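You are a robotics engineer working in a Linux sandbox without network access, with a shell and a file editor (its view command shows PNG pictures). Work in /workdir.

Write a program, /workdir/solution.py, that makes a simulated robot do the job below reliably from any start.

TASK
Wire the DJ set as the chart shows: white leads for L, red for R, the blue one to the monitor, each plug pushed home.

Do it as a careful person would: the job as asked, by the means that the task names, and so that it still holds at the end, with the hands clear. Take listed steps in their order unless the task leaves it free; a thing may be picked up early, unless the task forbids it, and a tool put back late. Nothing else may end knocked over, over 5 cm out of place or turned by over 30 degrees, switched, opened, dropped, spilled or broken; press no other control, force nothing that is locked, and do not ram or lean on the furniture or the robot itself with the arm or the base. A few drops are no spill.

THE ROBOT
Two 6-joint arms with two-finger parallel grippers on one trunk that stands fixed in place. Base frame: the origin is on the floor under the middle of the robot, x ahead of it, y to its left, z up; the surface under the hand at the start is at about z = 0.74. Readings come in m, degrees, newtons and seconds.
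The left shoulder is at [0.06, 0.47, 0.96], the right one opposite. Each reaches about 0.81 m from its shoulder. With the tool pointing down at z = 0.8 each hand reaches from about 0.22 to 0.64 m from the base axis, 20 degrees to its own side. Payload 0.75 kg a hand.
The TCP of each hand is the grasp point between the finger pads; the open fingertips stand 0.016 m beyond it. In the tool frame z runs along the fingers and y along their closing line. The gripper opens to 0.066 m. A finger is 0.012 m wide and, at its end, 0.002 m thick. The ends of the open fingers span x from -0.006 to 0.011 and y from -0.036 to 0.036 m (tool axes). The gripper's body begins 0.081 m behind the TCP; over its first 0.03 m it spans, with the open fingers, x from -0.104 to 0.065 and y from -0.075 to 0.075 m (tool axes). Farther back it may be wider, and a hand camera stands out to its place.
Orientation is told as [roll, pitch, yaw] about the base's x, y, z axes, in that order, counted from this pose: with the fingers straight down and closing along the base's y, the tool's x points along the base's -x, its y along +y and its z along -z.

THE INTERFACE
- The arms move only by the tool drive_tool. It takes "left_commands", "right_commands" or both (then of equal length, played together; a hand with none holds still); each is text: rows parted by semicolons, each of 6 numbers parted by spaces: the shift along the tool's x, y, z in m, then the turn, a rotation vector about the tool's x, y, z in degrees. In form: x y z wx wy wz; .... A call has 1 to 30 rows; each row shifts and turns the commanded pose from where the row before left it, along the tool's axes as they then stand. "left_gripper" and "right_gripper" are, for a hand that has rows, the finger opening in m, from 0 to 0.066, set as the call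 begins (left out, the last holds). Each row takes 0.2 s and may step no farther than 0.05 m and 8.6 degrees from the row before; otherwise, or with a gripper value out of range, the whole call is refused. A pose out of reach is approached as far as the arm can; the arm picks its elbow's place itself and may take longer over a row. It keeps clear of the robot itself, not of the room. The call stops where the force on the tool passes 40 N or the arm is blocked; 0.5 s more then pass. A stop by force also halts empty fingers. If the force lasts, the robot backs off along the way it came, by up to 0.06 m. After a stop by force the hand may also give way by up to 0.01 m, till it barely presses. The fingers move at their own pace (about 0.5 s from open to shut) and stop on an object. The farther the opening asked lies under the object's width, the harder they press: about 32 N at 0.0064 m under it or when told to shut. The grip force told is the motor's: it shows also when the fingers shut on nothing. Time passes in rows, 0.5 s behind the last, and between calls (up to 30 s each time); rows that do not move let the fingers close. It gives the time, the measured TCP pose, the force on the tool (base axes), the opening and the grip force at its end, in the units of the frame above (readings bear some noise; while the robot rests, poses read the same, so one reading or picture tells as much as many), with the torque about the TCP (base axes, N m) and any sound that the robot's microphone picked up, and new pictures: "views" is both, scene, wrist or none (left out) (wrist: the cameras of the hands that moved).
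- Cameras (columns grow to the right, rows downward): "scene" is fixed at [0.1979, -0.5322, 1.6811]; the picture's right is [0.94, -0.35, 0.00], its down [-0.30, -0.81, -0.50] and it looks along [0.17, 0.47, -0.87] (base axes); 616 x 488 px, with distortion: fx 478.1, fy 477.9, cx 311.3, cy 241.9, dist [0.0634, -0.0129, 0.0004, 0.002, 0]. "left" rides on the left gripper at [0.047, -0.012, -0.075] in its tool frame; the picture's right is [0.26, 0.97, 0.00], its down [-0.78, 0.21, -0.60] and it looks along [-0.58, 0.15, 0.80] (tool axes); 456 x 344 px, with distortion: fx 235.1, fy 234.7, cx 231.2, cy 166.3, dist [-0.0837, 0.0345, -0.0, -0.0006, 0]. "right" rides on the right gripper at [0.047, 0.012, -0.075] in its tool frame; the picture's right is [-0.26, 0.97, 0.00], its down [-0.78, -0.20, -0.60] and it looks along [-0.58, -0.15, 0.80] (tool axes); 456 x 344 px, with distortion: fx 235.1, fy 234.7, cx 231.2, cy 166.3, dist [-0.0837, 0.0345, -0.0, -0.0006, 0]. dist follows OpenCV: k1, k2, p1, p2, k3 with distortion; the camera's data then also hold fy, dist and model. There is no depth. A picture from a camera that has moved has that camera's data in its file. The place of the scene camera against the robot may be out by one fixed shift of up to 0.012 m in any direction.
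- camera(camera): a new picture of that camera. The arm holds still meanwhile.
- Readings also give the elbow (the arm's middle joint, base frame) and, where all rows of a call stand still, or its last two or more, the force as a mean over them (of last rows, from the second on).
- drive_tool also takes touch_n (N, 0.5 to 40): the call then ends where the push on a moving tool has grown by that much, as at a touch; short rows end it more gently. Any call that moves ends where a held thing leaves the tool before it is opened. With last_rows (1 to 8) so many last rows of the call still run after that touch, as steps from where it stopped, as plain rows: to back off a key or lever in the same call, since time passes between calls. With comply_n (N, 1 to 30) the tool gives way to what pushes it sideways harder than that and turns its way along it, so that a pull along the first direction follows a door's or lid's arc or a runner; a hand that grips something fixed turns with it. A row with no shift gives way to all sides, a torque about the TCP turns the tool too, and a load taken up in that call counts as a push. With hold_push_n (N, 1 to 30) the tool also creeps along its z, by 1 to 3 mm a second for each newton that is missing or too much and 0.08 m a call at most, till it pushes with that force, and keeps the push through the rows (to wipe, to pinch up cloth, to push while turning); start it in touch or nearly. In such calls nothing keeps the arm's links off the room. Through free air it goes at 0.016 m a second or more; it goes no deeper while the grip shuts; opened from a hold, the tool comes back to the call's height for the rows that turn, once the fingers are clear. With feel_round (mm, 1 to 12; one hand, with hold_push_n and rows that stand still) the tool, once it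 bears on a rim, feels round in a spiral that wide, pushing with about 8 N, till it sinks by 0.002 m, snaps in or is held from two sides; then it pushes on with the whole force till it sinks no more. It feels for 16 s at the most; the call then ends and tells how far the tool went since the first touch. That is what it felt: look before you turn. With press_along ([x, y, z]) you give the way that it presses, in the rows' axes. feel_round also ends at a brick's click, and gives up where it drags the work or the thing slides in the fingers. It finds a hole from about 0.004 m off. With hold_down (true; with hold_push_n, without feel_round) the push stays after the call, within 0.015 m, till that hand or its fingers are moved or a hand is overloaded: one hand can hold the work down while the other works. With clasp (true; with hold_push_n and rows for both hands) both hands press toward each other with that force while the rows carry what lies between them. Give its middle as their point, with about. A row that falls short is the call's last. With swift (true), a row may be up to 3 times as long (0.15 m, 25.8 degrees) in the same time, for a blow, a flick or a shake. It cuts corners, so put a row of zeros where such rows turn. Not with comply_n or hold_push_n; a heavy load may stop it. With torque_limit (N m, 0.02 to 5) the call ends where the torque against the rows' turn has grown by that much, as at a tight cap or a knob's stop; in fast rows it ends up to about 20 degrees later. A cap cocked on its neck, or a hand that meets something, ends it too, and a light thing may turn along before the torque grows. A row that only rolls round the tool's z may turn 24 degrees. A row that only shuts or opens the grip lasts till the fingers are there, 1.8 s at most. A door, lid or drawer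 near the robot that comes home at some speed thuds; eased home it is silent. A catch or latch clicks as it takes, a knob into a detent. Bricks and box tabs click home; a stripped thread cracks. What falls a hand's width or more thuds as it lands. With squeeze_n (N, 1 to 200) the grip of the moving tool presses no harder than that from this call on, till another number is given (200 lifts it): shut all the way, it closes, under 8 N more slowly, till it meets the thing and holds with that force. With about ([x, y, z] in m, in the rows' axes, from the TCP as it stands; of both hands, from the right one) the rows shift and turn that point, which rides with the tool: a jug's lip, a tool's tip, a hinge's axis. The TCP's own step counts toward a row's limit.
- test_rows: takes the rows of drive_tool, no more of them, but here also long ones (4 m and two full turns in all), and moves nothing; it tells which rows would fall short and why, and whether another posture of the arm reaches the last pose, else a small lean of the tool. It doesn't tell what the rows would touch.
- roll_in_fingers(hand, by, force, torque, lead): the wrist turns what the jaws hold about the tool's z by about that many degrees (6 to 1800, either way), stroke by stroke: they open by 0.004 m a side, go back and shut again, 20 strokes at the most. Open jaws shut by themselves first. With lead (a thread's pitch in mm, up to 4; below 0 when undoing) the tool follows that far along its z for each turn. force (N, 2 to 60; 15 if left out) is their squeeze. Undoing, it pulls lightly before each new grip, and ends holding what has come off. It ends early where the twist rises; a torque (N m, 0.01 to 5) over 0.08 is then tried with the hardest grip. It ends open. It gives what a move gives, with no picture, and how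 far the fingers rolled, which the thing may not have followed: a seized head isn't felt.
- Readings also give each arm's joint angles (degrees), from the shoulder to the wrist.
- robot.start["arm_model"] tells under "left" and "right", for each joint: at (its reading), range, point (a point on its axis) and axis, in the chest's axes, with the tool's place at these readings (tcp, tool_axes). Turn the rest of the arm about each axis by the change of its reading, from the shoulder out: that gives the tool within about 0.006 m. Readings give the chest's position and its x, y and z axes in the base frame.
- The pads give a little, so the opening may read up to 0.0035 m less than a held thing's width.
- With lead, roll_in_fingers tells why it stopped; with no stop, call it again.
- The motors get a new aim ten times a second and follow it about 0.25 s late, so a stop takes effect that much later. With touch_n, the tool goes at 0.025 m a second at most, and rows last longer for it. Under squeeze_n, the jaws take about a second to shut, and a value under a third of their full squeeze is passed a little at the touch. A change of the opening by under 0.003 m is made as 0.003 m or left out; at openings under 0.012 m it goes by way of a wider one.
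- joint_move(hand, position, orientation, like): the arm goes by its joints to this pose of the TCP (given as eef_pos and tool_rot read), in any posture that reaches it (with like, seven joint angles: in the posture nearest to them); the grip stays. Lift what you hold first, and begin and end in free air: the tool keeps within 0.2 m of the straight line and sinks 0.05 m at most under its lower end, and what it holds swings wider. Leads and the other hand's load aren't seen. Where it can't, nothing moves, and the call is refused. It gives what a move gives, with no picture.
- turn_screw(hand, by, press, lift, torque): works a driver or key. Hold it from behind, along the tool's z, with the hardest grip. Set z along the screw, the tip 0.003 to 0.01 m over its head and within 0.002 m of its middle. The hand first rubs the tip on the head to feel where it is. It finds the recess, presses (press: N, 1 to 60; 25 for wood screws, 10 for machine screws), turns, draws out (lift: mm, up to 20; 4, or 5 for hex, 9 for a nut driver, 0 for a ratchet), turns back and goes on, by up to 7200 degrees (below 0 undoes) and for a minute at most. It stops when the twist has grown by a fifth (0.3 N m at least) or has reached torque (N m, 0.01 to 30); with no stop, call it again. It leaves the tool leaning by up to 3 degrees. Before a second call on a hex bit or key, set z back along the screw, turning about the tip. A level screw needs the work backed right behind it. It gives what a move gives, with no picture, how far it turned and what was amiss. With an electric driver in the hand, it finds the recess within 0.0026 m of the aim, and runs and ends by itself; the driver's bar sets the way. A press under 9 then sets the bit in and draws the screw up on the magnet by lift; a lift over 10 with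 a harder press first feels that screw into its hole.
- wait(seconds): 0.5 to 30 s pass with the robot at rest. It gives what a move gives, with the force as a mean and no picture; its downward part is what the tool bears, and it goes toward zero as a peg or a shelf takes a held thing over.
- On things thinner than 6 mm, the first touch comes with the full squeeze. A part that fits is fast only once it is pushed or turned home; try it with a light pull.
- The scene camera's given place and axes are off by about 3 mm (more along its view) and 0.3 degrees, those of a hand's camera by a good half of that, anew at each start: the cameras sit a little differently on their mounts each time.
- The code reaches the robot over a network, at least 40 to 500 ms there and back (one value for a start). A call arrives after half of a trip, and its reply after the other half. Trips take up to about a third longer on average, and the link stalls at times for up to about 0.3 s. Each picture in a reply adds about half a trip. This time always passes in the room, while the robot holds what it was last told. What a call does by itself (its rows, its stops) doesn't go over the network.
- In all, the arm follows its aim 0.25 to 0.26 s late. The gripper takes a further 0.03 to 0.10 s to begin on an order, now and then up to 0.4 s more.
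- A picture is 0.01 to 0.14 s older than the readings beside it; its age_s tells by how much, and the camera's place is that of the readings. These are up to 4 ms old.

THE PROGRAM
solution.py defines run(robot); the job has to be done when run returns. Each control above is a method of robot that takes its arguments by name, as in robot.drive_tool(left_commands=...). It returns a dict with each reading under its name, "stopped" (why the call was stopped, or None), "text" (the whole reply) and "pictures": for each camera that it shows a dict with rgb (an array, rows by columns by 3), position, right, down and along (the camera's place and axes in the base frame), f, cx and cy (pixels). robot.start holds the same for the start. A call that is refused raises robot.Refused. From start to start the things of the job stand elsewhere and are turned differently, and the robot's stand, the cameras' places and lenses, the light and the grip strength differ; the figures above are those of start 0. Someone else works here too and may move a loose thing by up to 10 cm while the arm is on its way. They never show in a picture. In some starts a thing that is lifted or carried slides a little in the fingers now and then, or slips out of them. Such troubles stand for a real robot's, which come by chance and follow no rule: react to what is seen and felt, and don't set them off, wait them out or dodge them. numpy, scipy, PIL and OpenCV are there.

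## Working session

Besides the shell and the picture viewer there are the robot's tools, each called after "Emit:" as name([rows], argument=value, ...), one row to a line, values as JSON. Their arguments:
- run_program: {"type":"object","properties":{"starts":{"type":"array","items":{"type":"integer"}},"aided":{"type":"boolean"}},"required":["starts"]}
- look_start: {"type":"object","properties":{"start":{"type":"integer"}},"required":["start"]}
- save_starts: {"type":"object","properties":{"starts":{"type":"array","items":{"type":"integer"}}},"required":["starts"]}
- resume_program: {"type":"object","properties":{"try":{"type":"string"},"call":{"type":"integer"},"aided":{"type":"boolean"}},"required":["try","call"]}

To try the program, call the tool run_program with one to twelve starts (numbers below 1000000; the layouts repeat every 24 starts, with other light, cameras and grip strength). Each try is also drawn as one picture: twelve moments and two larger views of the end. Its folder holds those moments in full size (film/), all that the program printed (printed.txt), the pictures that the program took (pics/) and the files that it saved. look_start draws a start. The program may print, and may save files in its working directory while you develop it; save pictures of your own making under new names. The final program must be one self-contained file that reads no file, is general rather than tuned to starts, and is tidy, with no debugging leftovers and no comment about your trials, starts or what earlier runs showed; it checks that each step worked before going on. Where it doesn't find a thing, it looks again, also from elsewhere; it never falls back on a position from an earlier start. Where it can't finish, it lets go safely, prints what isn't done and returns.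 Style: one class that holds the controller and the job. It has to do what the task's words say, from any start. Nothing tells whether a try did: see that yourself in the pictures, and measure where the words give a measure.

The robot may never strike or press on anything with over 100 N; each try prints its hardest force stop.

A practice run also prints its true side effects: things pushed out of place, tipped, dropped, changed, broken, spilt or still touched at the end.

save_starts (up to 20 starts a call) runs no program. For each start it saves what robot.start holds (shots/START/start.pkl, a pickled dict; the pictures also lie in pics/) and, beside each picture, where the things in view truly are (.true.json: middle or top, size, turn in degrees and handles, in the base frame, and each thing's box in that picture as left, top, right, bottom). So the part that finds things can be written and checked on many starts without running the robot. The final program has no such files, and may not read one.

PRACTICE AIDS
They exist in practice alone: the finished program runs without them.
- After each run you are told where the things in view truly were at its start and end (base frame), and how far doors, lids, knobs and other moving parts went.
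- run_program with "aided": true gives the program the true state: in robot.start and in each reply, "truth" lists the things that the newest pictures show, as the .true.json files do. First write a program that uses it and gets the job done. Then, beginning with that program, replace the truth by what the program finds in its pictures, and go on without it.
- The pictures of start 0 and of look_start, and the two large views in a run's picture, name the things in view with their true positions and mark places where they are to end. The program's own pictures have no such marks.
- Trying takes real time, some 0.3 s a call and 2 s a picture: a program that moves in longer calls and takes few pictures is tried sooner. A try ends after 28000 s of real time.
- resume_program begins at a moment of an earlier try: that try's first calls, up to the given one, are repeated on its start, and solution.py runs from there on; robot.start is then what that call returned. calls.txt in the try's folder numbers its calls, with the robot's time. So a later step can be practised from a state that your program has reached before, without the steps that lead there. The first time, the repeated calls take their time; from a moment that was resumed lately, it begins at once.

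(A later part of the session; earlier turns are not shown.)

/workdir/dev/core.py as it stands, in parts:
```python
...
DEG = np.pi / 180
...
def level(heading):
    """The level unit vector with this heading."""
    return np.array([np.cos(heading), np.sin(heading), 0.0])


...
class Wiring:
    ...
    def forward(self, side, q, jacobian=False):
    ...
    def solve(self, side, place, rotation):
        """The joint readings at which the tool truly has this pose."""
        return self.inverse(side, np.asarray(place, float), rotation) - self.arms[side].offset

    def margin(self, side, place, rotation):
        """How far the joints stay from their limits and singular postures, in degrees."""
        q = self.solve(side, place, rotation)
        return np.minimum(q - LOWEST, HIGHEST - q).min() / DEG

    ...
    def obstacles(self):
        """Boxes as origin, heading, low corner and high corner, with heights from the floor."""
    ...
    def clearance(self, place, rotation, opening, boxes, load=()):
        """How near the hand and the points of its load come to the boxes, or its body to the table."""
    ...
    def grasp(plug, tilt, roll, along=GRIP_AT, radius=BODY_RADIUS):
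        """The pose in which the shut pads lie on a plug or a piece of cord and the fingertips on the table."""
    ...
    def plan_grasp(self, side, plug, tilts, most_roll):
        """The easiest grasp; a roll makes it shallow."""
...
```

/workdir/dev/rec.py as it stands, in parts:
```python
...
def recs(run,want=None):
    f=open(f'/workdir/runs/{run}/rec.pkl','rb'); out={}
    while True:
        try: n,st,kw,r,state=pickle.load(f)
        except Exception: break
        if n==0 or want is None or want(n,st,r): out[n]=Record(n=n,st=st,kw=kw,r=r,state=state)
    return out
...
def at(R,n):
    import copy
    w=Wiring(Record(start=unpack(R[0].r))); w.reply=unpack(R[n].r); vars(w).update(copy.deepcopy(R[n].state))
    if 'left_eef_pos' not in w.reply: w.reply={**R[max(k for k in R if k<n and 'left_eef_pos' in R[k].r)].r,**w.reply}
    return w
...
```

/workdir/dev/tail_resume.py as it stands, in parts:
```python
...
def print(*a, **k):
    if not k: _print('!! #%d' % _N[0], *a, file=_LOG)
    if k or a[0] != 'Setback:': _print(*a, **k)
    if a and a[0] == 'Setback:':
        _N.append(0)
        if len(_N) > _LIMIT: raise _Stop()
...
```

```bash
cd /workdir/dev; cat top.py; cat rec.py; cat tail_trace.py; cat ov.py; ls ../runs | tail -14; ls ../runs/029_start4
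```

```text
# orthophoto of a survey: top.py RUN:n  (n = last call of a survey; 0 = the last one)
from rec import *
import sys
def ortho(run,n,res=.0016):
    R=recs(run,lambda k,st,r: r.get('pictures') and 'tour' in st and (not n or n-25<k<=n))
    ns=sorted(R)[-3:]; w=at(R,ns[-1]); m=w.devices['mixer'].centre
    g=lattice(np.arange(m[0]+.05,m[0]-.37,-res),np.arange(m[1]+.66,m[1]-.66,-res),[TABLE+.004])[:,:,0]
    acc=np.zeros(g.shape,np.float32); best=np.zeros(g.shape[:2])
    for k in ns:
        w=at(R,k)
        for h in w.reply['pictures']:
            v=w.view(h); u=w.project(v,g); im=cv2.remap(rgb(w,h),u,None,cv2.INTER_LINEAR).astype(np.float32)
            wt=(w.sample(v,g)[...,SEEN]>.99)*unit(v.place-g)[...,2]; s=wt>best; acc[s]=im[s]; best[s]=wt[s]
    im=(255*np.clip(acc/np.percentile(acc,99.5),0,1)**.7).astype(np.uint8)[...,::-1].copy()
    cv2.putText(im,f'{run} #{ns[-1]}',(5,im.shape[0]-6),0,.5,(0,255,255)); return im
if __name__=='__main__':
    ims=[ortho(a.split(':')[0],int(n)) for a in sys.argv[1:] for n in (a.split(':')[1].split(',') if ':' in a else [0])]
    s=ims[0].shape[1::-1]; sheet([cv2.resize(i,s) for i in ims],'a.png',2 if len(ims)>1 else 1,False)
from dbg import *
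def recs(run,want=None):
    f=open(f'/workdir/runs/{run}/rec.pkl','rb'); out={}
    while True:
        try: n,st,kw,r,state=pickle.load(f)
        except Exception: break
        if n==0 or want is None or want(n,st,r): out[n]=Record(n=n,st=st,kw=kw,r=r,state=state)
    return out
def unpack(r): return {**r,'pictures':{k:{**p,'rgb':cv2.imdecode(p['rgb'],-1)} for k,p in r.get('pictures',{}).items()}}
def at(R,n):
    import copy
    w=Wiring(Record(start=unpack(R[0].r))); w.reply=unpack(R[n].r); vars(w).update(copy.deepcopy(R[n].state))
    if 'left_eef_pos' not in w.reply: w.reply={**R[max(k for k in R if k<n and 'left_eef_pos' in R[k].r)].r,**w.reply}
    return w
def rgb(w,h): return w.reply['pictures'][h]['rgb']


# ======== development tracer (not part of the program) ========
import copy, inspect as _inspect, pickle, time, traceback, os
_LOG = open('log.txt', 'w', buffering=1); _REC = open('rec.pkl', 'wb'); _W = [None]; _N = [0]
np.set_printoptions(suppress=True, linewidth=250, precision=1)
def _say(*a): print(*a, file=_LOG)
def _mm(v): return np.round(np.asarray(v, float) * 1000, 1)
def _light(w):
    return copy.deepcopy(dict(arms=w.arms, devices=w.devices, state=w.state, plugs=w.plugs, checks=w.checks))
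def _pack(r):
    r = dict(r); r['pictures'] = {k: {**p, 'rgb': cv2.imencode('.png', p['rgb'], [cv2.IMWRITE_PNG_COMPRESSION, 1])[1]} for k, p in r.get('pictures', {}).items()}
    return r
class _Proxy:
    def __init__(s, robot):
        s._r = robot; s.start = robot.start; s.Refused = robot.Refused
        pickle.dump((0, 'start', None, _pack(robot.start), None), _REC)
    def __getattr__(s, name):
        def call(**kw):
            st = [f.function for f in _inspect.stack(0)[1:] if f.function in vars(Wiring) and f.function not in ('send', 'wire', 'connect', 'attempt', 'step', 'next_plug', 'plug_in', 'press')][::-1]
            r = getattr(s._r, name)(**kw); _N[0] += 1
            hs = [h for h in SIDES if h + '_commands' in kw] or [kw.get('hand', kw.get('camera', 'left'))]
            _say(f"#{_N[0]} t{r.get('clock')} {'>'.join(st)}", *[f"{h[0]}{_mm(r[h+'_eef_pos'])} F{np.round(r[h+'_wrist_force']).astype(int)} o{r[h+'_opening']*1000:.1f}" for h in hs if h + '_eef_pos' in r],
                 'PIC' * bool(r.get('pictures')), 'HEARD ' + str(r['heard']) if r.get('heard') else '', 'STOP ' + r['stopped'][:170] if r.get('stopped') else '',
                 *[l[:200] for l in r['text'].split('\n') if (':' not in l[:45] or 'short' in l and 'stopped' not in l) and 'joints allow' not in l])
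            pickle.dump((_N[0], '>'.join(st), kw, _pack(r), _light(_W[0])), _REC); _REC.flush()
            return r
        return call
def _wrap(name, after):
    f = getattr(Wiring, name)
    def g(self, *a, **k):
        out = f(self, *a, **k)
        try: after(self, out, *a, **k)
        except Exception: _say('trace error', name, traceback.format_exc(limit=1))
        return out
    setattr(Wiring, name, g)
def _moved(w, out, goals, *a, **k):
    for h, poses in goals.items():
        p, R = w.pose(h); e = p - poses[-1][0]; r = turn_of(R @ poses[-1][1].T) / DEG
        if norm(e) > .004 or norm(r) > 1.5 or os.environ.get('ALLERR'): _say('     err', h[0], _mm(e), r, 'sag', w.arms[h].sag / DEG, 'play', w.arms[h].play / DEG)
_wrap('move', _moved)
_wrap('calibrate', lambda w, o, v: _say('  CAL', o, *[w.arms[h].offset / DEG for h in SIDES], *[_mm(w.arms[h].mount_shift) for h in SIDES], _mm(w.devices['mixer'].centre) if w.devices else ''))
_AB = dict(zip(SOCKETS, 'MON aL aR 1L 1R BOO mL mR 2L 2R bL bR pL pR'.split()))
def _pl(p): return _AB[p.socket] + (f":{p.centre[0]*1000:.0f},{p.centre[1]*1000:.0f},{heading_of(p.axis)/DEG:.0f}" if p.centre is not None else '') + '?' * (not p.seen)
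_wrap('note', lambda w, o, v, c=COLOURS, were=None: _say('  NOTE', ' '.join(_pl(p) for p in w.loose() if p.colour in c)))
_wrap('prepare', lambda w, o: _say('== PAIRS', ' '.join(_pl(p) for p in w.loose()), 'mixer', _mm(w.devices['mixer'].centre)))
_wrap('next_plug', lambda w, p, l: _say('== NEXT #%d' % _N[0], _pl(p), 'tug' if p.balks > 1 or not p.seen else 'draw' if w.to_draw(p) else 'ease %.2f' % w.plan(p, p.socket).ease + (',%s:%.1f' % (_AB[w.blocking(p).plug.socket], w.blocking(p).harm) if w.blocking(p).harm > .25 else ''), 'missing', *[_pl(q) for q in l if not q.seen]))
_wrap('follow', lambda w, o, p: _say('== LAID', _pl(p), 'mate', _pl(w.plugs[MATE[p.socket]])))
_wrap('free_spot', lambda w, o, *a: _say('  spot', _mm(o[:2]), o[2]))
def _held(w, o, v):
    h = w.arms[v.side].held; _say('  held', o, _mm(h.centre), 'tilt %.1f yaw %.1f' % (np.arctan2(h.axis[2], -h.axis[0]) / DEG, h.axis[1] / DEG), 'tip', _mm(h.centre + h.axis * PIN_TIP), 'share %.2f' % max(_S[-16:])); _S.clear()
_wrap('measure_held', _held)
_W.append(0); _W.append(0)
_S = []
def _fp(w, o, *a, **k):
    if k.get('shaded'): _S.append(o.share)
_wrap('fit_plug', _fp)
def _fr(w, o, *a, **k): _W[2] = o.share
_wrap('fit_ring', _fr)
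_wrap('refine', lambda w, o, n, v, *a: _say('  ring', n, o, _mm(w.socket(n)[0]), '%.1f' % (heading_of(w.socket(n)[1]) / DEG), 'share %.2f' % _W[2], len(v)))
def _tip(w, o, side, name, *a):
    if w.arms[side].held:
        g, m = w.tip_offset(side, name); _say('  tip gap', _mm(g), 'miss', _mm(m), *(['force', str(a[1])] if len(a) > 1 else ['->', o]))
for _n in ('line_up', 'enter', 'push', 'push_home'): _wrap(_n, _tip)
_wrap('plug_in', lambda w, o, s, n: _say('== RESULT', n, w.state[n], 'device', _mm(w.devices[SOCKETS[n].device].centre)))
_wrap('locate', lambda w, o, n, v: _say('  locate', n, o, _mm(w.socket(n)[0]), '%.0f' % (heading_of(w.socket(n)[1]) / DEG)))
_wrap('inspect', lambda w, o, n, v: _say('== INSPECT', n, w.state[n], 'gap', None if o is None else _mm(o)))
_print = print
def print(*a, **k):
    if not k: _print('!! #%d' % _N[0], *a, file=_LOG)
    if k or a[0] != 'Setback:': _print(*a, **k)
    if a and a[0] == 'Setback:':
        _N.append(0)
        if len(_N) > _LIMIT: raise _Stop()
class _Stop(BaseException): pass
_LIMIT = 10
def run(robot):
    w = _W[0] = Wiring(_Proxy(robot))
    try: w.wire()
    except _Stop: _print('stopped', sum(v in ('home', 'checked') for v in w.state.values()), 'home')
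    except Exception:
        _say(traceback.format_exc()); raise
    _say('== END', w.state)
    try: w.let_go(); w.tour(SURVEYS[0])
    except Exception: pass
import sys,re,glob
short=[('Setback: ',''),('the fingers did not get a ','misgrip '),(' plug is not where it was',' moved'),(' plug alone',''),('the pin did not go into','no entry'),('the socket ',''),(' plug slipped out of the',' slipped')]
for run in sys.argv[1:]:
  for d in sorted(glob.glob(f'/workdir/runs/{run}'+'*'*('_' not in run))):
    out=[]
    for l in open(d+'/log.txt'):
        l=l.rstrip()
        if l.startswith('== NEXT'):
            m=re.match(r'== NEXT #(\d+) (\w+):(\S+) (tug|draw|ease \S+) missing(.*)',l)
            cur='#%s %s:%s %s%s'%(m[1],m[2],m[3],m[4].replace('ease ','e'),' miss['+' '.join(x.split(':')[0] for x in m[5].split())+']' if m[5].strip() else '')
            out.append([cur,m[2]+{'draw':'^','tug':'*'}.get(m[4],''),m[4]=='tug'])
        elif l.startswith('== LAID') and out and '^' not in out[-1][1]: out[-1][1]+='~'+(l.split()[2].split(':')[0] if not l.split()[2].startswith(out[-1][1]) else ''); out[-1][0]+=' laid '+l.split()[2].split(':')[1]
        elif l.startswith('== RESULT') and ' in device' in l: out[-1][0]+=' | IN'; out[-1][2]=True
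        elif l.startswith('== INSPECT'):
            g=l.split()[-1]
            if g=='None' or float(g)>-27 or ' in gap' in l: out.append([l[11:],'',True])
        elif l.startswith('!!') and out:
            for a,b in short: l=l.replace(a,b)
            out[-1][0]+=' | '+l[3:90]; out[-1][2]=True
        elif 'STOP' in l and out: out[-1][0]+=' | STOP '+' '.join(l.split()[0:3:2])+' '+(re.search(r'\d+ N',l.split('STOP')[1]) or ['blk'])[0]; out[-1][2]=True
    print('--',d.split('/')[-1],' '.join(o[1] for o in out if o[1]))
    for o in out:
        if o[2]: print('   ',o[0])
027_start7
028_start7
029_start10
029_start12
029_start13
029_start14
029_start15
029_start16
029_start17
029_start19
029_start20
029_start21
029_start4
029_start9
calls.txt
film
film.png
log.txt
pics
printed.txt
rec.pkl
solution.py
```

```bash
cd /workdir/dev; export OMP_NUM_THREADS=1; python3 ov.py 029; python3 top.py 029_start4 029_start9 029_start10 029_start13 029_start14 029_start15 029_start17 029_start19 029_start20; python3 -c "
from PIL import Image; print(Image.open('/workdir/v/a.png').size)"; cat dbg.py
```

```text
-- 029_start10 bL^ bL^ aR^ bL^ MON^ MON^ bR^ bR^ aL^ pL^ pR^ pR^ 1L 2R 1R BOO mL~ 2L mR mL aR aL MON bL bR pL pR
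    #585 pR:402,-391,-85 e0.93 | #637 All plugs are home.
-- 029_start12 aR^ aR* aR^ aR* aR^ aR* aR^ aR* aR^ aR*
    #11 aR:196,219,93 draw | #11 a red plug is out of reach
    #14 aR:196,219,93 tug | #14 the cord of a red plug is out of reach
    #17 aR:197,219,93 draw | #17 a red plug is out of reach
    #20 aR:196,219,93 tug | #20 the cord of a red plug is out of reach
    #23 aR:197,219,93 draw | #23 a red plug is out of reach
    #26 aR:196,219,93 tug | #26 the cord of a red plug is out of reach
    #29 aR:196,219,93 draw | #29 a red plug is out of reach
    #32 aR:196,219,93 tug | #32 the cord of a red plug is out of reach
    #35 aR:196,219,93 draw | #35 a red plug is out of reach
    #38 aR:197,219,93 tug | #38 the cord of a red plug is out of reach
-- 029_start13 aR^ aR^ aR^ bL^ bL^ MON^ MON^ bR^ bR^ aL^ aL^ pR^ pR^ pL^ pL* pL^ pL^ 1L 2R BOO 1R 2L mL mL pR^ mR aR aL MON~ MON bL bR pL pR
    #18 aR:198,134,103 draw | STOP #25 draw_out>lay_down>travel>move blk | #25 a slipped left hand
    #187 pL:512,-487,-84 draw | #187 a white plug is out of reach
    #190 pL:512,-487,-85 tug
    #377 mL:401,-85,94 e0.93,mR:0.4 | STOP #385 pick>lift>move blk | #385 a slipped right hand
    #517 MON:311,437,83 e0.90 | #527 MONITOR IN is not seen laid 382,316,30?
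    #652 pR:417,-538,-60 e0.86 | #696 All plugs are home.
-- 029_start14 aR^ aR^ bL^ MON^ bL^ MON^ bR^ bR^ aL^ aL^ pL^ pL^ pR^ pR^ pR^ 1L mL~ 2R BOO mL mR~ mR 2L 1R aR aL MON bL bR pL pR
    #626 pR:270,-306,-116 e0.88 | #674 All plugs are home.
-- 029_start15 bL^ bL^ aR^ aR^ bL^ MON^ MON^ bR^ bR^ aL^ aL^ pL^ pL^ pR^ pR^ 1L 2R BOO 1R 2L mR~mL mR mL aR aL MON bL bR pL pR
    #11 bL:198,-124,-123 draw | STOP #19 draw_out>lay_down>feel blk | #19 stopped in row 5 (right hand): the held thing left the tool; the commanded pose is 
    #595 pR:395,-520,-79 e0.86 | #643 All plugs are home.
-- 029_start16 bR^ aR^ aR^ bR^ bL^ bL^ MON^ MON^ aL^ aL^ pR^ pR^ pL^ pL^ pL^ pL^ 1L mL 2R mR mR BOO 2L~ 2L~ 2L~ 2L bL^ 2L* bL^ 2L bL* 1R bL^ 2L* bL* 2L
    #327 mR:409,-73,91 e0.97 | #337 misgrip red
    #397 2L:293,-76,89 e0.97 | #404 CH 2 L is not seen laid 391,-74,0?
    #413 2L:395,-68,25 e0.97 | #419 CH 2 L is not seen laid 390,-74,0?
    #431 2L:395,-67,25 e0.93 | #486 CH 2 L is not seen laid 432,-35,-30?
    #493 2L:547,111,-4 e-3.91 | #493 a white plug is out of reach
    #509 bL:279,-458,-87 draw miss[2L] | #511 a white moved
    #528 2L:279,-458,-87 tug miss[bL] | STOP #531 tug>grip 60 N
    #552 bL:280,-459,-85 draw miss[2L] | #553 a white moved
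    #570 2L:280,-458,-85 e0.91 miss[bL] | #571 a white moved
    #588 bL:280,-458,-86 tug miss[2L] | STOP #591 tug>grip 50 N
    #652 bL:283,-458,-84 draw miss[2L] | #653 a white moved
    #670 2L:283,-458,-84 tug miss[bL]
    #693 bL:325,-319,-41 tug miss[2L]
    #716 2L:331,-244,-30 e0.97 miss[bL] | #717 a white moved
-- 029_start17 aR^ aR^ bL^ bL^ MON^ MON^ bR^ bR^ aL^ aL^ pR^ pR^ pL^ pL^ 1L mL 2R mR BOO 2L 1R aR aL MON~ MON bL bR pL pR
    #585 pR:412,-536,-78 e0.86 | #629 All plugs are home.
-- 029_start19 aR^ aR^ MON^ MON^ aL^ bR^ bR^ aL^ bL^ bL^ MON^ pL^ pL^ pR^ pR^ aL^ pR^ 1L mL 2R mR mR~ mR BOO 2L 1R aR aL MON bL bR pL pR
    #350 mR:392,21,91 e0.78 | #360 misgrip red
    #680 pR:402,-429,-82 e0.91 | #727 All plugs are home.
-- 029_start20 aR^ aR^ bL^ bL^ bR^ MON^ bR^ MON^ aL^ aL^ pR^ pR^ pR^ pL^ pL^ 1L 2R mL mR BOO 2L 1R aR aL MON~ MON bL bR pL pR
    #152 pR:419,-350,-90 draw | #160 misgrip red
    #457 MON:310,511,64 e0.64 | #467 MONITOR IN was lost from sight laid 437,420,0?
    #588 pR:421,-412,-74 e0.91 | #629 All plugs are home.
-- 029_start21 aR^ aR^ bL^ bL^ MON^ MON^ bL^ bR^ MON^ bR^ MON^ aL^ aL^ pR^ pR^ pL^ pL^ pL^ pL^ pL^ pL^ pL^ pL^ 1L 1R mL~bL BOO mL mR 2L 2R aR aL MON bL bR bR pL pR~ pR~ pR~ pR~ pR~ pR~ pR~ pR~
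    #105 bL:314,-493,-86 draw miss[2L] | #112 a white moved
    #694 bR:360,-609,-75 e0.91 | #703 misgrip red
    #738 pL:300,-527,-56 e0.84 | IN
    AMP IN L in gap -24.1
    #799 pR:392,-521,-73 e0.86 | #923 no entry AMP IN R laid 444,-480,0?
    #934 pR:444,-485,-46 e0.83 | #1007 this grip does not reach AMP IN R laid 404,-480,0?
    #1018 pR:395,-488,-51 e0.83 | #1139 no entry AMP IN R laid 444,-480,0?
    #1150 pR:442,-481,-40 e0.84 | #1290 no entry AMP IN R laid 444,-480,0?
    #1301 pR:444,-480,-38 e0.83 | #1367 this grip does not reach AMP IN R laid 404,-480,0?
    #1378 pR:400,-486,-47 e0.85 | #1502 no entry AMP IN R laid 444,-480,0?
    #1513 pR:446,-480,-36 e0.84 | #1588 this grip does not reach AMP IN R laid 404,-480,0?
    #1599 pR:395,-488,-49 e0.84 | #1729 no entry AMP IN R laid 444,-480,0?
-- 029_start4 aR^ aR^ aR^ aR^ bL^ bL^ bL^ MON^ MON^ bR^ bR^ bR^ aL^ aL^ pR^ pR^ pL^ pL^ 1L mL 2R mR BOO 2L 1R aR aL MON~ MON bL bR pL pR
    #315 mL:450,-72,75 e0.93 | STOP #342 push_home>push blk | IN
    MAIN L in gap -29.3
    #683 pR:414,-533,-80 e0.87 | #730 All plugs are home.
-- 029_start9 aR^ aR^ bL^ bL^ aR^ MON^ MON^ aL^ bR^ bR^ aL^ pR^ pR^ pL^ 1L mL 2R mR BOO 1R 2L aR aL MON bL bR pL pR
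    #232 mL:472,-58,84 e0.83 | STOP #259 push_home>push blk | IN
    MAIN L in gap -25.8 | STOP #274 check>push blk
    MAIN L in gap -28.6
    #442 aR:261,486,97 e0.84 | IN
    DECK A OUT R in gap -26.4
    #636 pR:426,-529,-74 e0.87 | #681 All plugs are home.
(1650, 1315)
from core import *
import pickle,time
np.set_printoptions(suppress=True,linewidth=220,precision=2)
BGR=dict(white=(0,255,255),red=(0,255,0),blue=(255,0,255))
def canvas(view,rgb,k=2,gamma=.7):
    im=cv2.resize(np.ascontiguousarray(rgb[...,::-1]),None,fx=k,fy=k,interpolation=cv2.INTER_CUBIC)
    im=(255*(im/255)**gamma).astype(np.uint8)
    cs,_=cv2.findContours(cv2.resize((view.layers[...,SEEN]>.5).astype(np.uint8),None,fx=k,fy=k),cv2.RETR_LIST,cv2.CHAIN_APPROX_SIMPLE)
    cv2.drawContours(im,cs,-1,(255,128,0),1); return im
def dots(im,view,P,col,k=2,r=0):
    for u in Wiring.project(view,np.atleast_2d(P)): cv2.circle(im,(int(round((u[0]+.5)*k-.5)),int(round((u[1]+.5)*k-.5))),r,col,-1)
def dplug(im,view,p,k=2,r=1): dots(im,view,Wiring.plug_outline(p.centre,p.axis,view.place,p.colour)[0],BGR[p.colour],k,r)
def dring(im,view,g,k=2,r=1):
    a=np.arange(16)*np.pi/8; dots(im,view,g.centre+RING_OUTER*(np.outer(np.cos(a),level(g.heading+np.pi/2))+np.outer(np.sin(a),Z)),BGR[g.colour],k,r)
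def sheet(ims,f,cols,flip=True):
    ims=[np.ascontiguousarray(i[::-1,::-1]) if flip else i for i in ims]
    while len(ims)%cols: ims.append(ims[0]*0)
    cv2.imwrite('/workdir/v/'+f,np.vstack([np.hstack(ims[i:i+cols]) for i in range(0,len(ims),cols)]))
def true_plugs(log):
    T={}
    for r in log:
        th=r.get('truth',[]); ends=[np.array(k) for t in th if t['name'].endswith('lead') for k in t['corners']]
        for t in th:
            if 'plug' in t['name']:
                c=np.array(t['centre']); e=min(ends,key=lambda k:abs(norm(k-c)-.036)) if ends else None
                if e is not None and abs(norm(e-c)-.036)<.003: T[tuple(c)]=Record(colour=t['name'].split()[0],centre=c-.0095*unit(c-e),axis=unit(c-e))
    return list(T.values())
def sview(p): 
    return Record(place=np.array(p['position']),axes=np.column_stack([p[k] for k in('right','down','along')]),dist=p['dist'],focal=np.array([p['f'],p['fy']]),middle=np.array([p['cx'],p['cy']]))
```

View /workdir/v/a.png

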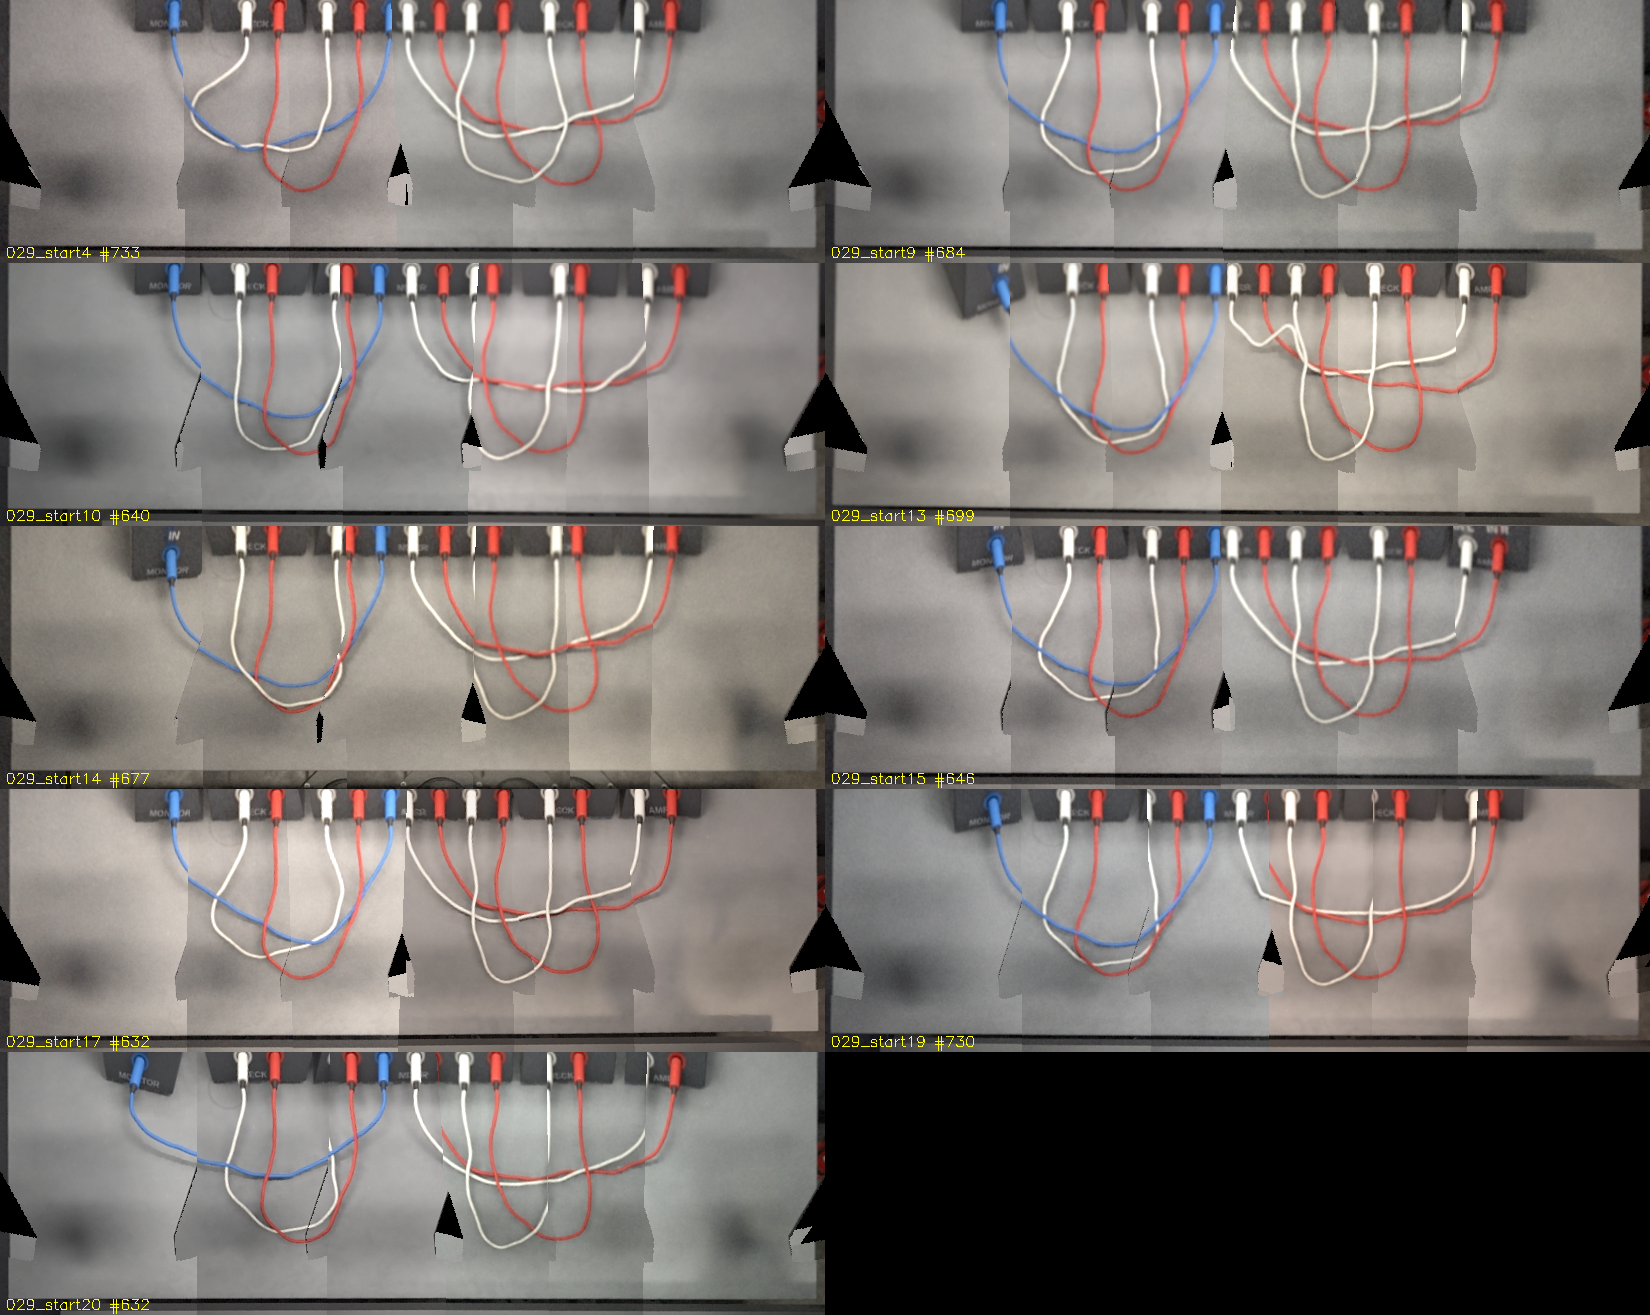

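```bash
cd /workdir/dev; export OMP_NUM_THREADS=1; cat t29.py; grep -n "PAIRS" ../runs/029_start1[235]/log.txt; sed -n '/^#528/,/^#533/p' ../runs/029_start16/log.txt | cut -c1-260;  python3 top.py 029_start12:11 029_start13:11 029_start15:11 029_start21:11
```

```text
from rec import *
R=recs('029_start12',lambda n,st,r: n in (11,12)); w=at(R,12); p=w.plugs['DECK A OUT R']; print(p.centre,heading_of(p.axis)/DEG, w.devices['mixer'].centre, [w.arms[s].offset/DEG for s in SIDES], w.arms['left'].shoulder)
boxes=w.obstacles()
for side in ('left',):
  for tilt in (-20,0,15,30,45):
    row=[]
    for roll in (-50,-40,-30,-20,-10,0,10,20,30,40,50):
        g=w.grasp(p,tilt*DEG,roll*DEG); poses=[(q,g.rotation) for q in (g.place,g.place+g.rise*.03,g.hover)]
        read=w.forward(side,w.solve(side,*poses[0]))
        row.append('%d:m%.0f c%.0f r%.0f'%(roll,min(w.margin(side,*q) for q in poses),1e3*min(w.clearance(*q,.026,boxes) for q in poses),1e3*w.clearance(*read,.026,boxes[:1])))
    print(side,tilt,' | '.join(row))
R=recs('029_start21',lambda n,st,r: 255<n<272); w=at(R,261); w.overview=[at(R,n).view(h) for n in (259,260,261) for h in SIDES]
p=w.plugs['AMP IN L']; print(p.centre)
for place,cr in w.free_places(p):
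    if place[1]<-.52 and place[0]>.37:
        print(place.round(3),round(cr,2),round(w.plan(Record(centre=place,axis=-Y),p.socket).ease,2),end=' | ')
../runs/029_start12/log.txt:24:== PAIRS MON:248,215,90 aL:406,148,85 aR:196,219,93 1L:430,-397,-85 1R:266,-319,-85 BOO:226,-328,-92 mL:413,255,93 mR:367,340,92 2L:213,350,92 2R:311,348,90 bL:213,-192,-92 bR:310,-200,-90 pL:430,-293,-87 pR:384,-199,-100 mixer [484.3  24.1 783.7]
../runs/029_start13/log.txt:33:== PAIRS MON:312,224,90 aL:387,218,91 aR:198,134,103 1L:398,-331,-89 1R:217,-412,-94 BOO:313,-325,-90 mL:459,201,100 mR:424,303,98 2L:250,319,93 2R:349,206,91 bL:271,-227,-90 bR:363,-343,-89 pL:495,-342,-84 pR:467,-239,-91 mixer [523.9 -35.4 783.2]
../runs/029_start15/log.txt:25:== PAIRS MON:308,108,90 aL:387,182,91 aR:301,224,85 1L:399,-366,-89 1R:242,-319,-98 BOO:299,-440,-91 mL:452,176,85 mR:438,314,95 2L:294,401,87 2R:351,308,90 bL:198,-124,-123 bR:347,-240,-91 pL:441,-371,-91 pR:488,-232,-85 mixer [521.9 -32.8 783.2]
#528 t1421.0 survey>look_at>travel>move r[ 268.9 -458.6  976.1] F[-4  0 -2] o65.6 PIC  
  NOTE aL:391,546,83 2L:279,-458,-87 bL:279,-458,-87? pL:402,-423,-110
== NEXT #528 2L:279,-458,-87 tug missing bL:279,-458,-87?
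#529 t1437.0 tug>travel>move r[ 267.8 -384.7  830.4] F[1 0 4] o22.4   
#530 t1440.5 tug>feel r[ 272.  -379.7  761.9] F[-11 -11  29] o21.5   
#531 t1441.7 tug>grip r[ 272.6 -379.5  762.8] F[-3  1  1] o21.8   STOP stopped in row 1 (right hand): the force on the tool passed its limit at 60 N (the readings are from after the stop); the commanded pose is now the measured one
#532 t1444.0 tug>move r[ 282.8 -323.5  774.3] F[-2 -1  2] o21.8   
#533 t1445.5 tug>release>grip r[ 284.4 -323.   774.1] F[-1 -1  2] o25.9   Traceback (most recent call last):
  File "/workdir/dev/top.py", line 17, in <module>
    ims=[ortho(a.split(':')[0],int(n)) for a in sys.argv[1:] for n in (a.split(':')[1].split(',') if ':' in a else [0])]
         ~~~~~^^^^^^^^^^^^^^^^^^^^^^^^
  File "/workdir/dev/top.py", line 6, in ortho
    ns=sorted(R)[-3:]; w=at(R,ns[-1]); m=w.devices['mixer'].centre
                                         ~~~~~~~~~^^^^^^^^^
KeyError: 'mixer'
```

View /workdir/v/a.png

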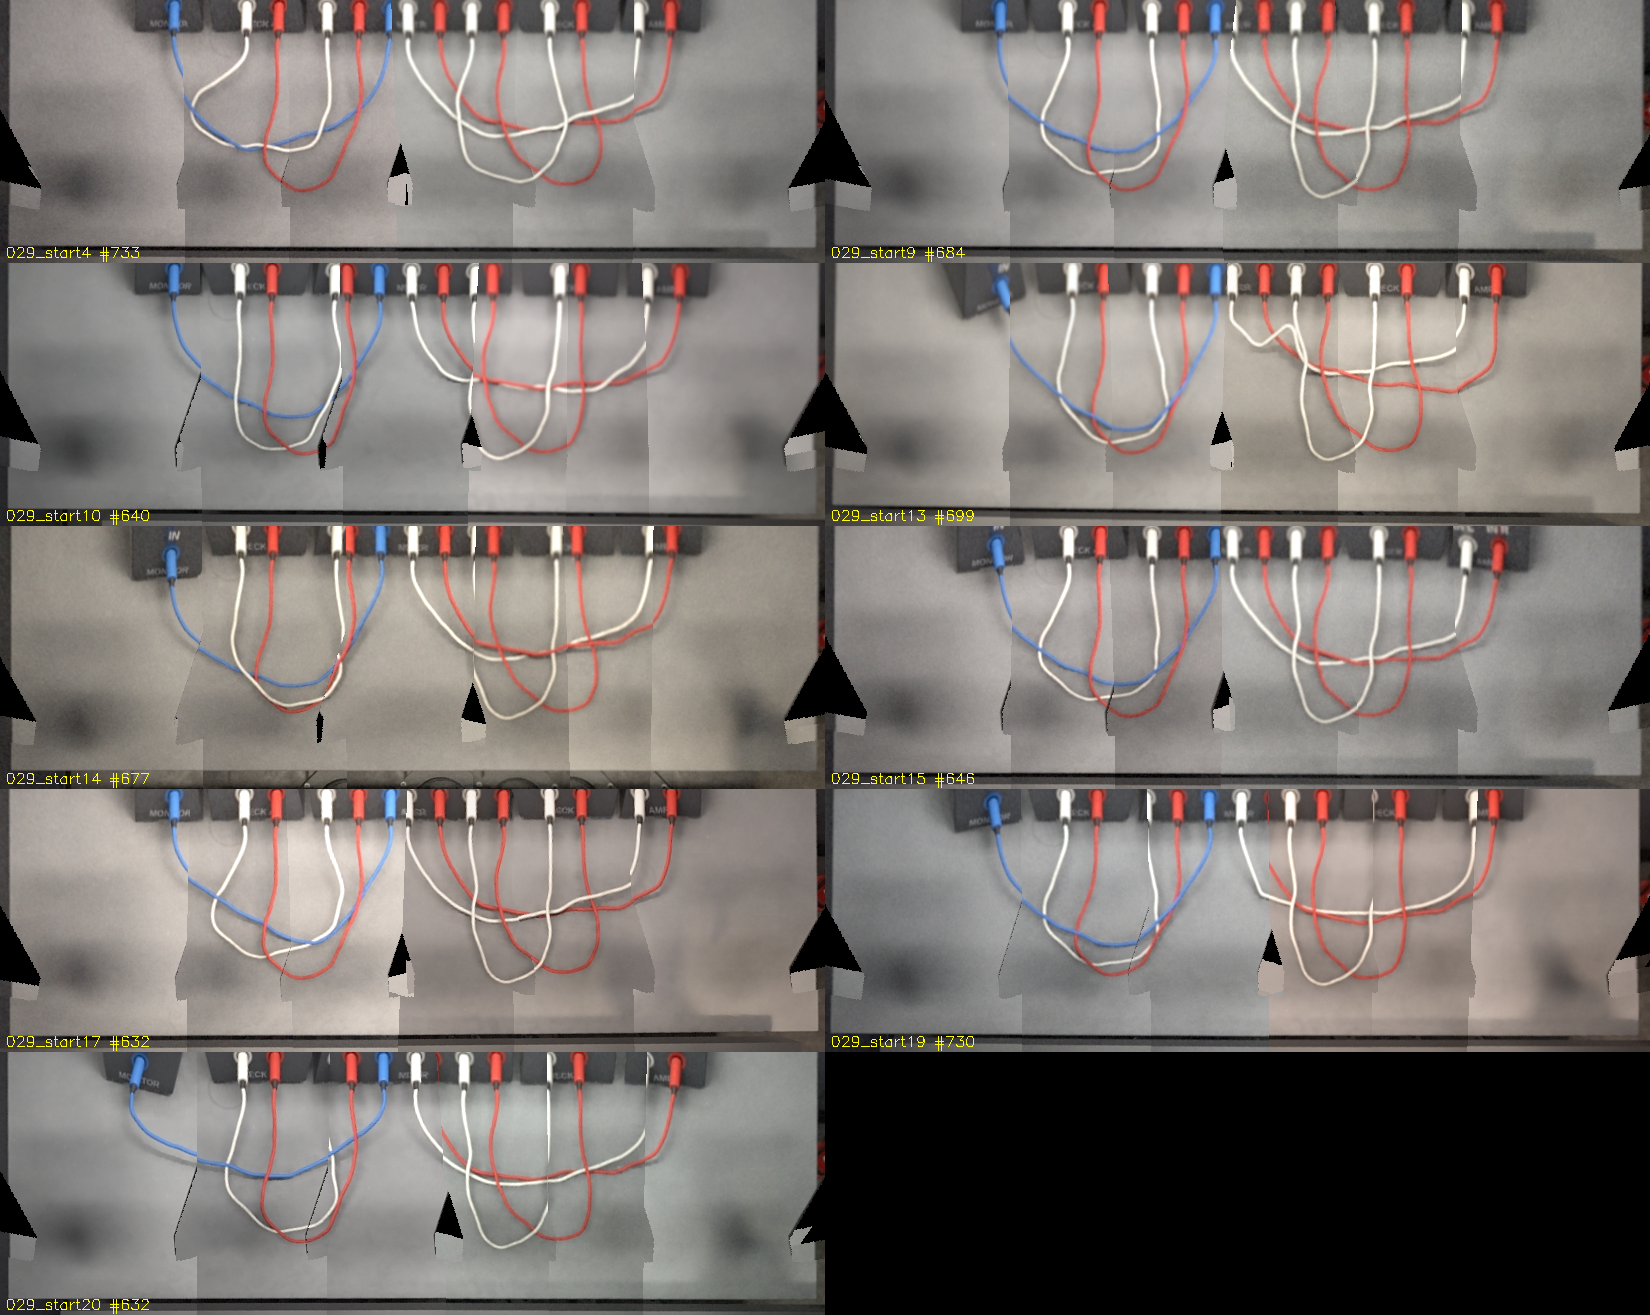

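```bash
cd /workdir/dev; export OMP_NUM_THREADS=1; 
grep -h "pick>feel\|take>pick>feel" ../runs/029_*/log.txt | sed 's/.*F\[\([^]]*\)\].*/\1/' | awk '{print $3}' | sort -n | awk '{a[NR]=$1} END{print NR, a[1],a[int(NR*.1)],a[int(NR*.5)],a[int(NR*.9)],a[int(NR*.99)],a[NR]}'
grep -h "pick>grip" ../runs/029_*/log.txt | sed 's/.*F\[\([^]]*\)\].*/\1/' | awk '{print $3}' | sort -n | awk '{a[NR]=$1} END{print NR, a[1],a[int(NR*.1)],a[int(NR*.5)],a[int(NR*.9)],a[int(NR*.99)],a[NR]}'
grep -h "tug>feel\|tug>grip" ../runs/029_*/log.txt ../runs/017_*/log.txt | cut -c1-150
cat > t30.py <<'E'
from rec import *
R=recs('029_start12',lambda n,st,r: n in (11,12)); w=at(R,12); boxes=w.obstacles()
print('rake')
for y in (0.0,0.1,0.22,0.35,0.45):
  for x in (0.165,0.18):
    row=[]
    for hd in (-30,0,30):
      for tilt in (-45,-35,-25,-15):
        g=w.grasp(Record(centre=np.array([x,y,.7467]),axis=level(hd*DEG)),tilt*DEG,0,0.0); poses=[(g.place+d,g.rotation) for d in (0*X,Z*.025,X*.06+Z*.05)]
        read=w.forward('left',w.solve('left',*poses[0]))
        row.append('%d/%d:m%.0f c%.0f r%.0f'%(hd,tilt,min(w.margin('left',*q) for q in poses),1e3*min(w.clearance(*q,.026,boxes) for q in poses),1e3*w.clearance(*read,.026,boxes[:1])))
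    print(y,x,' | '.join(row))
print('grasp')
for y in (0.1,0.22,0.35):
    row=[]
    for x in (.19,.2,.21,.22,.23,.24,.25,.26,.27):
        p=Record(centre=np.array([x,y,.7467]),axis=Y); g=w.plan_grasp('left',p,np.array([30,20,40,10,0])*DEG,35); row.append('%.2f: e%.2f r%.0f t%.0f'%(x,g.ease,g.roll/DEG,g.tilt/DEG))
    print(y,' | '.join(row))
E
python3 t30.py; python3 top.py 029_start12:14 029_start21:261
```

```text
368 1 2 4 12 22 25
356 0 2 6 11 20 26
#193 t570.1 tug>feel r[ 489.9 -388.2  760.4] F[-11  -1  13] o22.9   
#194 t571.5 tug>grip r[ 491.5 -387.6  758.2] F[-3 -1  5] o3.5   
#530 t1440.5 tug>feel r[ 272.  -379.7  761.9] F[-11 -11  29] o21.5   
#531 t1441.7 tug>grip r[ 272.6 -379.5  762.8] F[-3  1  1] o21.8   STOP stopped in row 1 (right hand): the force on the tool passed its limit at 60 N (
#590 t1726.3 tug>feel r[ 274.4 -402.9  761.9] F[-10  -7  25] o22.1   
#591 t1727.2 tug>grip r[ 274.4 -403.3  762.4] F[-1  0  1] o18.8   STOP stopped in row 1 (right hand): the force on the tool passed its limit at 50 N (
#672 t2057.9 tug>feel r[ 271.4 -369.8  761.2] F[-6 -1 11] o21.7   
#673 t2059.4 tug>grip r[ 271.8 -369.7  761.2] F[-8 -2 14] o3.7   
#695 t2170.4 tug>feel r[ 252.6 -243.8  760.8] F[-2 -4  6] o22.2   
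#696 t2171.9 tug>grip r[ 251.9 -243.9  761. ] F[-5 -8 12] o3.6   
#317 t897.1 tug>feel l[230.9  -2.8 796.5] F[ 1 -1  2] o22.0   
#318 t898.7 tug>grip l[230.9  -2.6 795.6] F[0 0 2] o0.0   
#336 t962.2 tug>feel l[234.3   3.9 787.1] F[ 1 -2  2] o22.2   
#337 t963.8 tug>grip l[233.8   4.3 786. ] F[2 1 2] o0.0   
#355 t1026.8 tug>feel l[256.   63.8 800.1] F[ 1 -2  2] o21.8   
#356 t1028.4 tug>grip l[254.8  64.6 797.7] F[-1  2  1] o0.0   
#374 t1091.4 tug>feel l[234.1   2.3 792.9] F[ 1 -1  2] o21.6   
#375 t1093.0 tug>grip l[232.9   3.1 790.2] F[-1  5  0] o0.0   
#393 t1156.3 tug>feel l[238.3  18.3 789.3] F[ 2 -2  1] o22.2   
#394 t1158.0 tug>grip l[238.   18.6 788.8] F[ 0 -1  2] o0.0   
#304 t889.8 tug>feel r[262.3 -92.3 758.4] F[-2 -4  5] o22.4   
#305 t891.1 tug>grip r[261.  -92.1 758.4] F[-4 -8  9] o0.0   
#343 t1051.8 tug>feel r[263.9 -81.6 759.3] F[ 2 -2 14] o21.8   
#344 t1053.2 tug>grip r[263.2 -81.8 756. ] F[2 1 9] o0.0   
#382 t1212.4 tug>feel r[ 289.1 -176.9  756.2] F[-1 -2 11] o21.8   
#383 t1213.8 tug>grip r[ 287.6 -176.8  756.1] F[-3 -1 16] o0.0   
#421 t1373.0 tug>feel r[265.2 -82.3 759.3] F[ 2 -3 15] o21.8   
#422 t1374.4 tug>grip r[264.2 -82.8 756.4] F[-1 -4  5] o0.0   
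#462 t1547.8 tug>feel l[271.3 -85.  763.7] F[0 0 2] o21.8   
#463 t1549.2 tug>grip l[270.5 -85.  763.1] F[1 0 1] o0.0   
#502 t1713.6 tug>feel l[273.7 -82.7 763. ] F[2 2 7] o22.1   
#503 t1715.0 tug>grip l[272.  -82.4 760.1] F[1 0 3] o0.0   
#194 t578.7 tug>feel r[428.6  -6.5 764.5] F[-2  0  3] o22.3   
#195 t580.2 tug>grip r[427.6  -7.  761.8] F[-4 -4  2] o0.0   
#305 t825.4 tug>feel r[416.1  -3.9 760.1] F[-6 -6  5] o22.1   
#306 t826.9 tug>grip r[416.6  -2.4 760.2] F[-3 -4  5] o4.2   
#96 t327.2 tug>feel r[ 499.7 -182.7  761.2] F[-7 -4  4] o22.0   
#97 t329.0 tug>grip r[ 501.1 -182.3  760.6] F[-5 -2  2] o4.0   
rake
0.0 0.165 -30/-45:m-23 c-19 r-20 | -30/-35:m-4 c-19 r-19 | -30/-25:m12 c-19 r-20 | -30/-15:m19 c-19 r-20 | 0/-45:m9 c-7 r-11 | 0/-35:m15 c-12 r-15 | 0/-25:m20 c-17 r-20 | 0/-15:m23 c-19 r-20 | 30/-45:m22 c-19 r-19 | 30/-35:m25 c-19 r-19 | 30/-25:m27 c-19 r-20 | 30/-15:m28 c-19 r-20
0.0 0.18 -30/-45:m-23 c-7 r-17 | -30/-35:m-18 c-13 r-18 | -30/-25:m10 c-18 r-19 | -30/-15:m18 c-19 r-20 | 0/-45:m7 c2 r-5 | 0/-35:m13 c-1 r-9 | 0/-25:m19 c-5 r-13 | 0/-15:m23 c-11 r-20 | 30/-45:m21 c-7 r-12 | 30/-35:m24 c-13 r-16 | 30/-25:m26 c-18 r-20 | 30/-15:m27 c-19 r-19
0.1 0.165 -30/-45:m15 c-19 r-20 | -30/-35:m22 c-19 r-20 | -30/-25:m28 c-19 r-20 | -30/-15:m33 c-19 r-20 | 0/-45:m23 c-7 r-9 | 0/-35:m28 c-12 r-13 | 0/-25:m33 c-17 r-19 | 0/-15:m36 c-19 r-20 | 30/-45:m30 c-19 r-16 | 30/-35:m35 c-19 r-20 | 30/-25:m31 c-19 r-20 | 30/-15:m27 c-19 r-20
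0.1 0.18 -30/-45:m14 c-7 r-14 | -30/-35:m21 c-13 r-16 | -30/-25:m27 c-18 r-19 | -30/-15:m33 c-19 r-20 | 0/-45:m22 c2 r-4 | 0/-35:m27 c-1 r-7 | 0/-25:m32 c-5 r-11 | 0/-15:m36 c-11 r-18 | 30/-45:m30 c-7 r-11 | 30/-35:m34 c-13 r-15 | 30/-25:m32 c-18 r-20 | 30/-15:m28 c-19 r-19
0.22 0.165 -30/-45:m28 c-19 r-18 | -30/-35:m34 c-19 r-20 | -30/-25:m40 c-19 r-20 | -30/-15:m32 c-19 r-20 | 0/-45:m32 c-7 r-6 | 0/-35:m38 c-12 r-12 | 0/-25:m36 c-17 r-19 | 0/-15:m27 c-19 r-19 | 30/-45:m37 c-19 r-15 | 30/-35:m34 c-19 r-19 | 30/-25:m26 c-19 r-18 | 30/-15:m18 c-19 r-20
0.22 0.18 -30/-45:m27 c-7 r-10 | -30/-35:m34 c-13 r-14 | -30/-25:m40 c-18 r-20 | -30/-15:m34 c-19 r-19 | 0/-45:m31 c2 r0 | 0/-35:m37 c-1 r-4 | 0/-25:m38 c-5 r-10 | 0/-15:m28 c-11 r-17 | 30/-45:m36 c-7 r-7 | 30/-35:m36 c-13 r-16 | 30/-25:m27 c-18 r-18 | 30/-15:m20 c-19 r-18
0.35 0.165 -30/-45:m36 c-19 r-17 | -30/-35:m34 c-19 r-19 | -30/-25:m27 c-19 r-19 | -30/-15:m20 c-19 r-19 | 0/-45:m35 c-7 r-4 | 0/-35:m29 c-12 r-9 | 0/-25:m24 c-17 r-18 | 0/-15:m18 c-19 r-20 | 30/-45:m26 c-19 r-14 | 30/-35:m21 c-19 r-19 | 30/-25:m17 c-19 r-20 | 30/-15:m13 c-19 r-19
0.35 0.18 -30/-45:m35 c-7 r-6 | -30/-35:m36 c-13 r-11 | -30/-25:m30 c-18 r-18 | -30/-15:m23 c-19 r-18 | 0/-45:m37 c2 r4 | 0/-35:m32 c-1 r-2 | 0/-25:m26 c-5 r-7 | 0/-15:m20 c-11 r-16 | 30/-45:m29 c-7 r-6 | 30/-35:m24 c-13 r-12 | 30/-25:m20 c-18 r-20 | 30/-15:m15 c-19 r-19
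0.45 0.165 -30/-45:m29 c-19 r-14 | -30/-35:m23 c-19 r-18 | -30/-25:m17 c-19 r-19 | -30/-15:m10 c-19 r-19 | 0/-45:m30 c-7 r-1 | 0/-35:m23 c-12 r-7 | 0/-25:m17 c-17 r-16 | 0/-15:m10 c-19 r-20 | 30/-45:m27 c-19 r-14 | 30/-35:m21 c-19 r-19 | 30/-25:m15 c-19 r-20 | 30/-15:m9 c-19 r-20
0.45 0.18 -30/-45:m32 c-7 r-3 | -30/-35:m26 c-13 r-10 | -30/-25:m19 c-18 r-18 | -30/-15:m13 c-19 r-19 | 0/-45:m33 c2 r5 | 0/-35:m26 c-1 r-1 | 0/-25:m20 c-5 r-5 | 0/-15:m13 c-11 r-14 | 30/-45:m30 c-7 r-2 | 30/-35:m24 c-13 r-10 | 30/-25:m18 c-18 r-19 | 30/-15:m11 c-19 r-20
grasp
0.1 0.19: e-2.77 r35 t20 | 0.20: e-2.11 r35 t10 | 0.21: e0.25 r35 t10 | 0.22: e0.57 r30 t10 | 0.23: e0.71 r20 t0 | 0.24: e0.74 r15 t0 | 0.25: e0.79 r15 t0 | 0.26: e0.79 r15 t10 | 0.27: e0.86 r10 t10
0.22 0.19: e-2.55 r35 t20 | 0.20: e-1.87 r35 t20 | 0.21: e0.50 r35 t20 | 0.22: e0.64 r25 t10 | 0.23: e0.71 r20 t10 | 0.24: e0.79 r15 t0 | 0.25: e0.79 r15 t0 | 0.26: e0.79 r15 t20 | 0.27: e0.86 r10 t30
0.35 0.19: e-2.38 r35 t10 | 0.20: e0.00 r35 t20 | 0.21: e0.51 r30 t20 | 0.22: e0.64 r25 t10 | 0.23: e0.79 r15 t0 | 0.24: e0.79 r15 t0 | 0.25: e0.79 r15 t10 | 0.26: e0.86 r10 t0 | 0.27: e0.86 r5 t0
```

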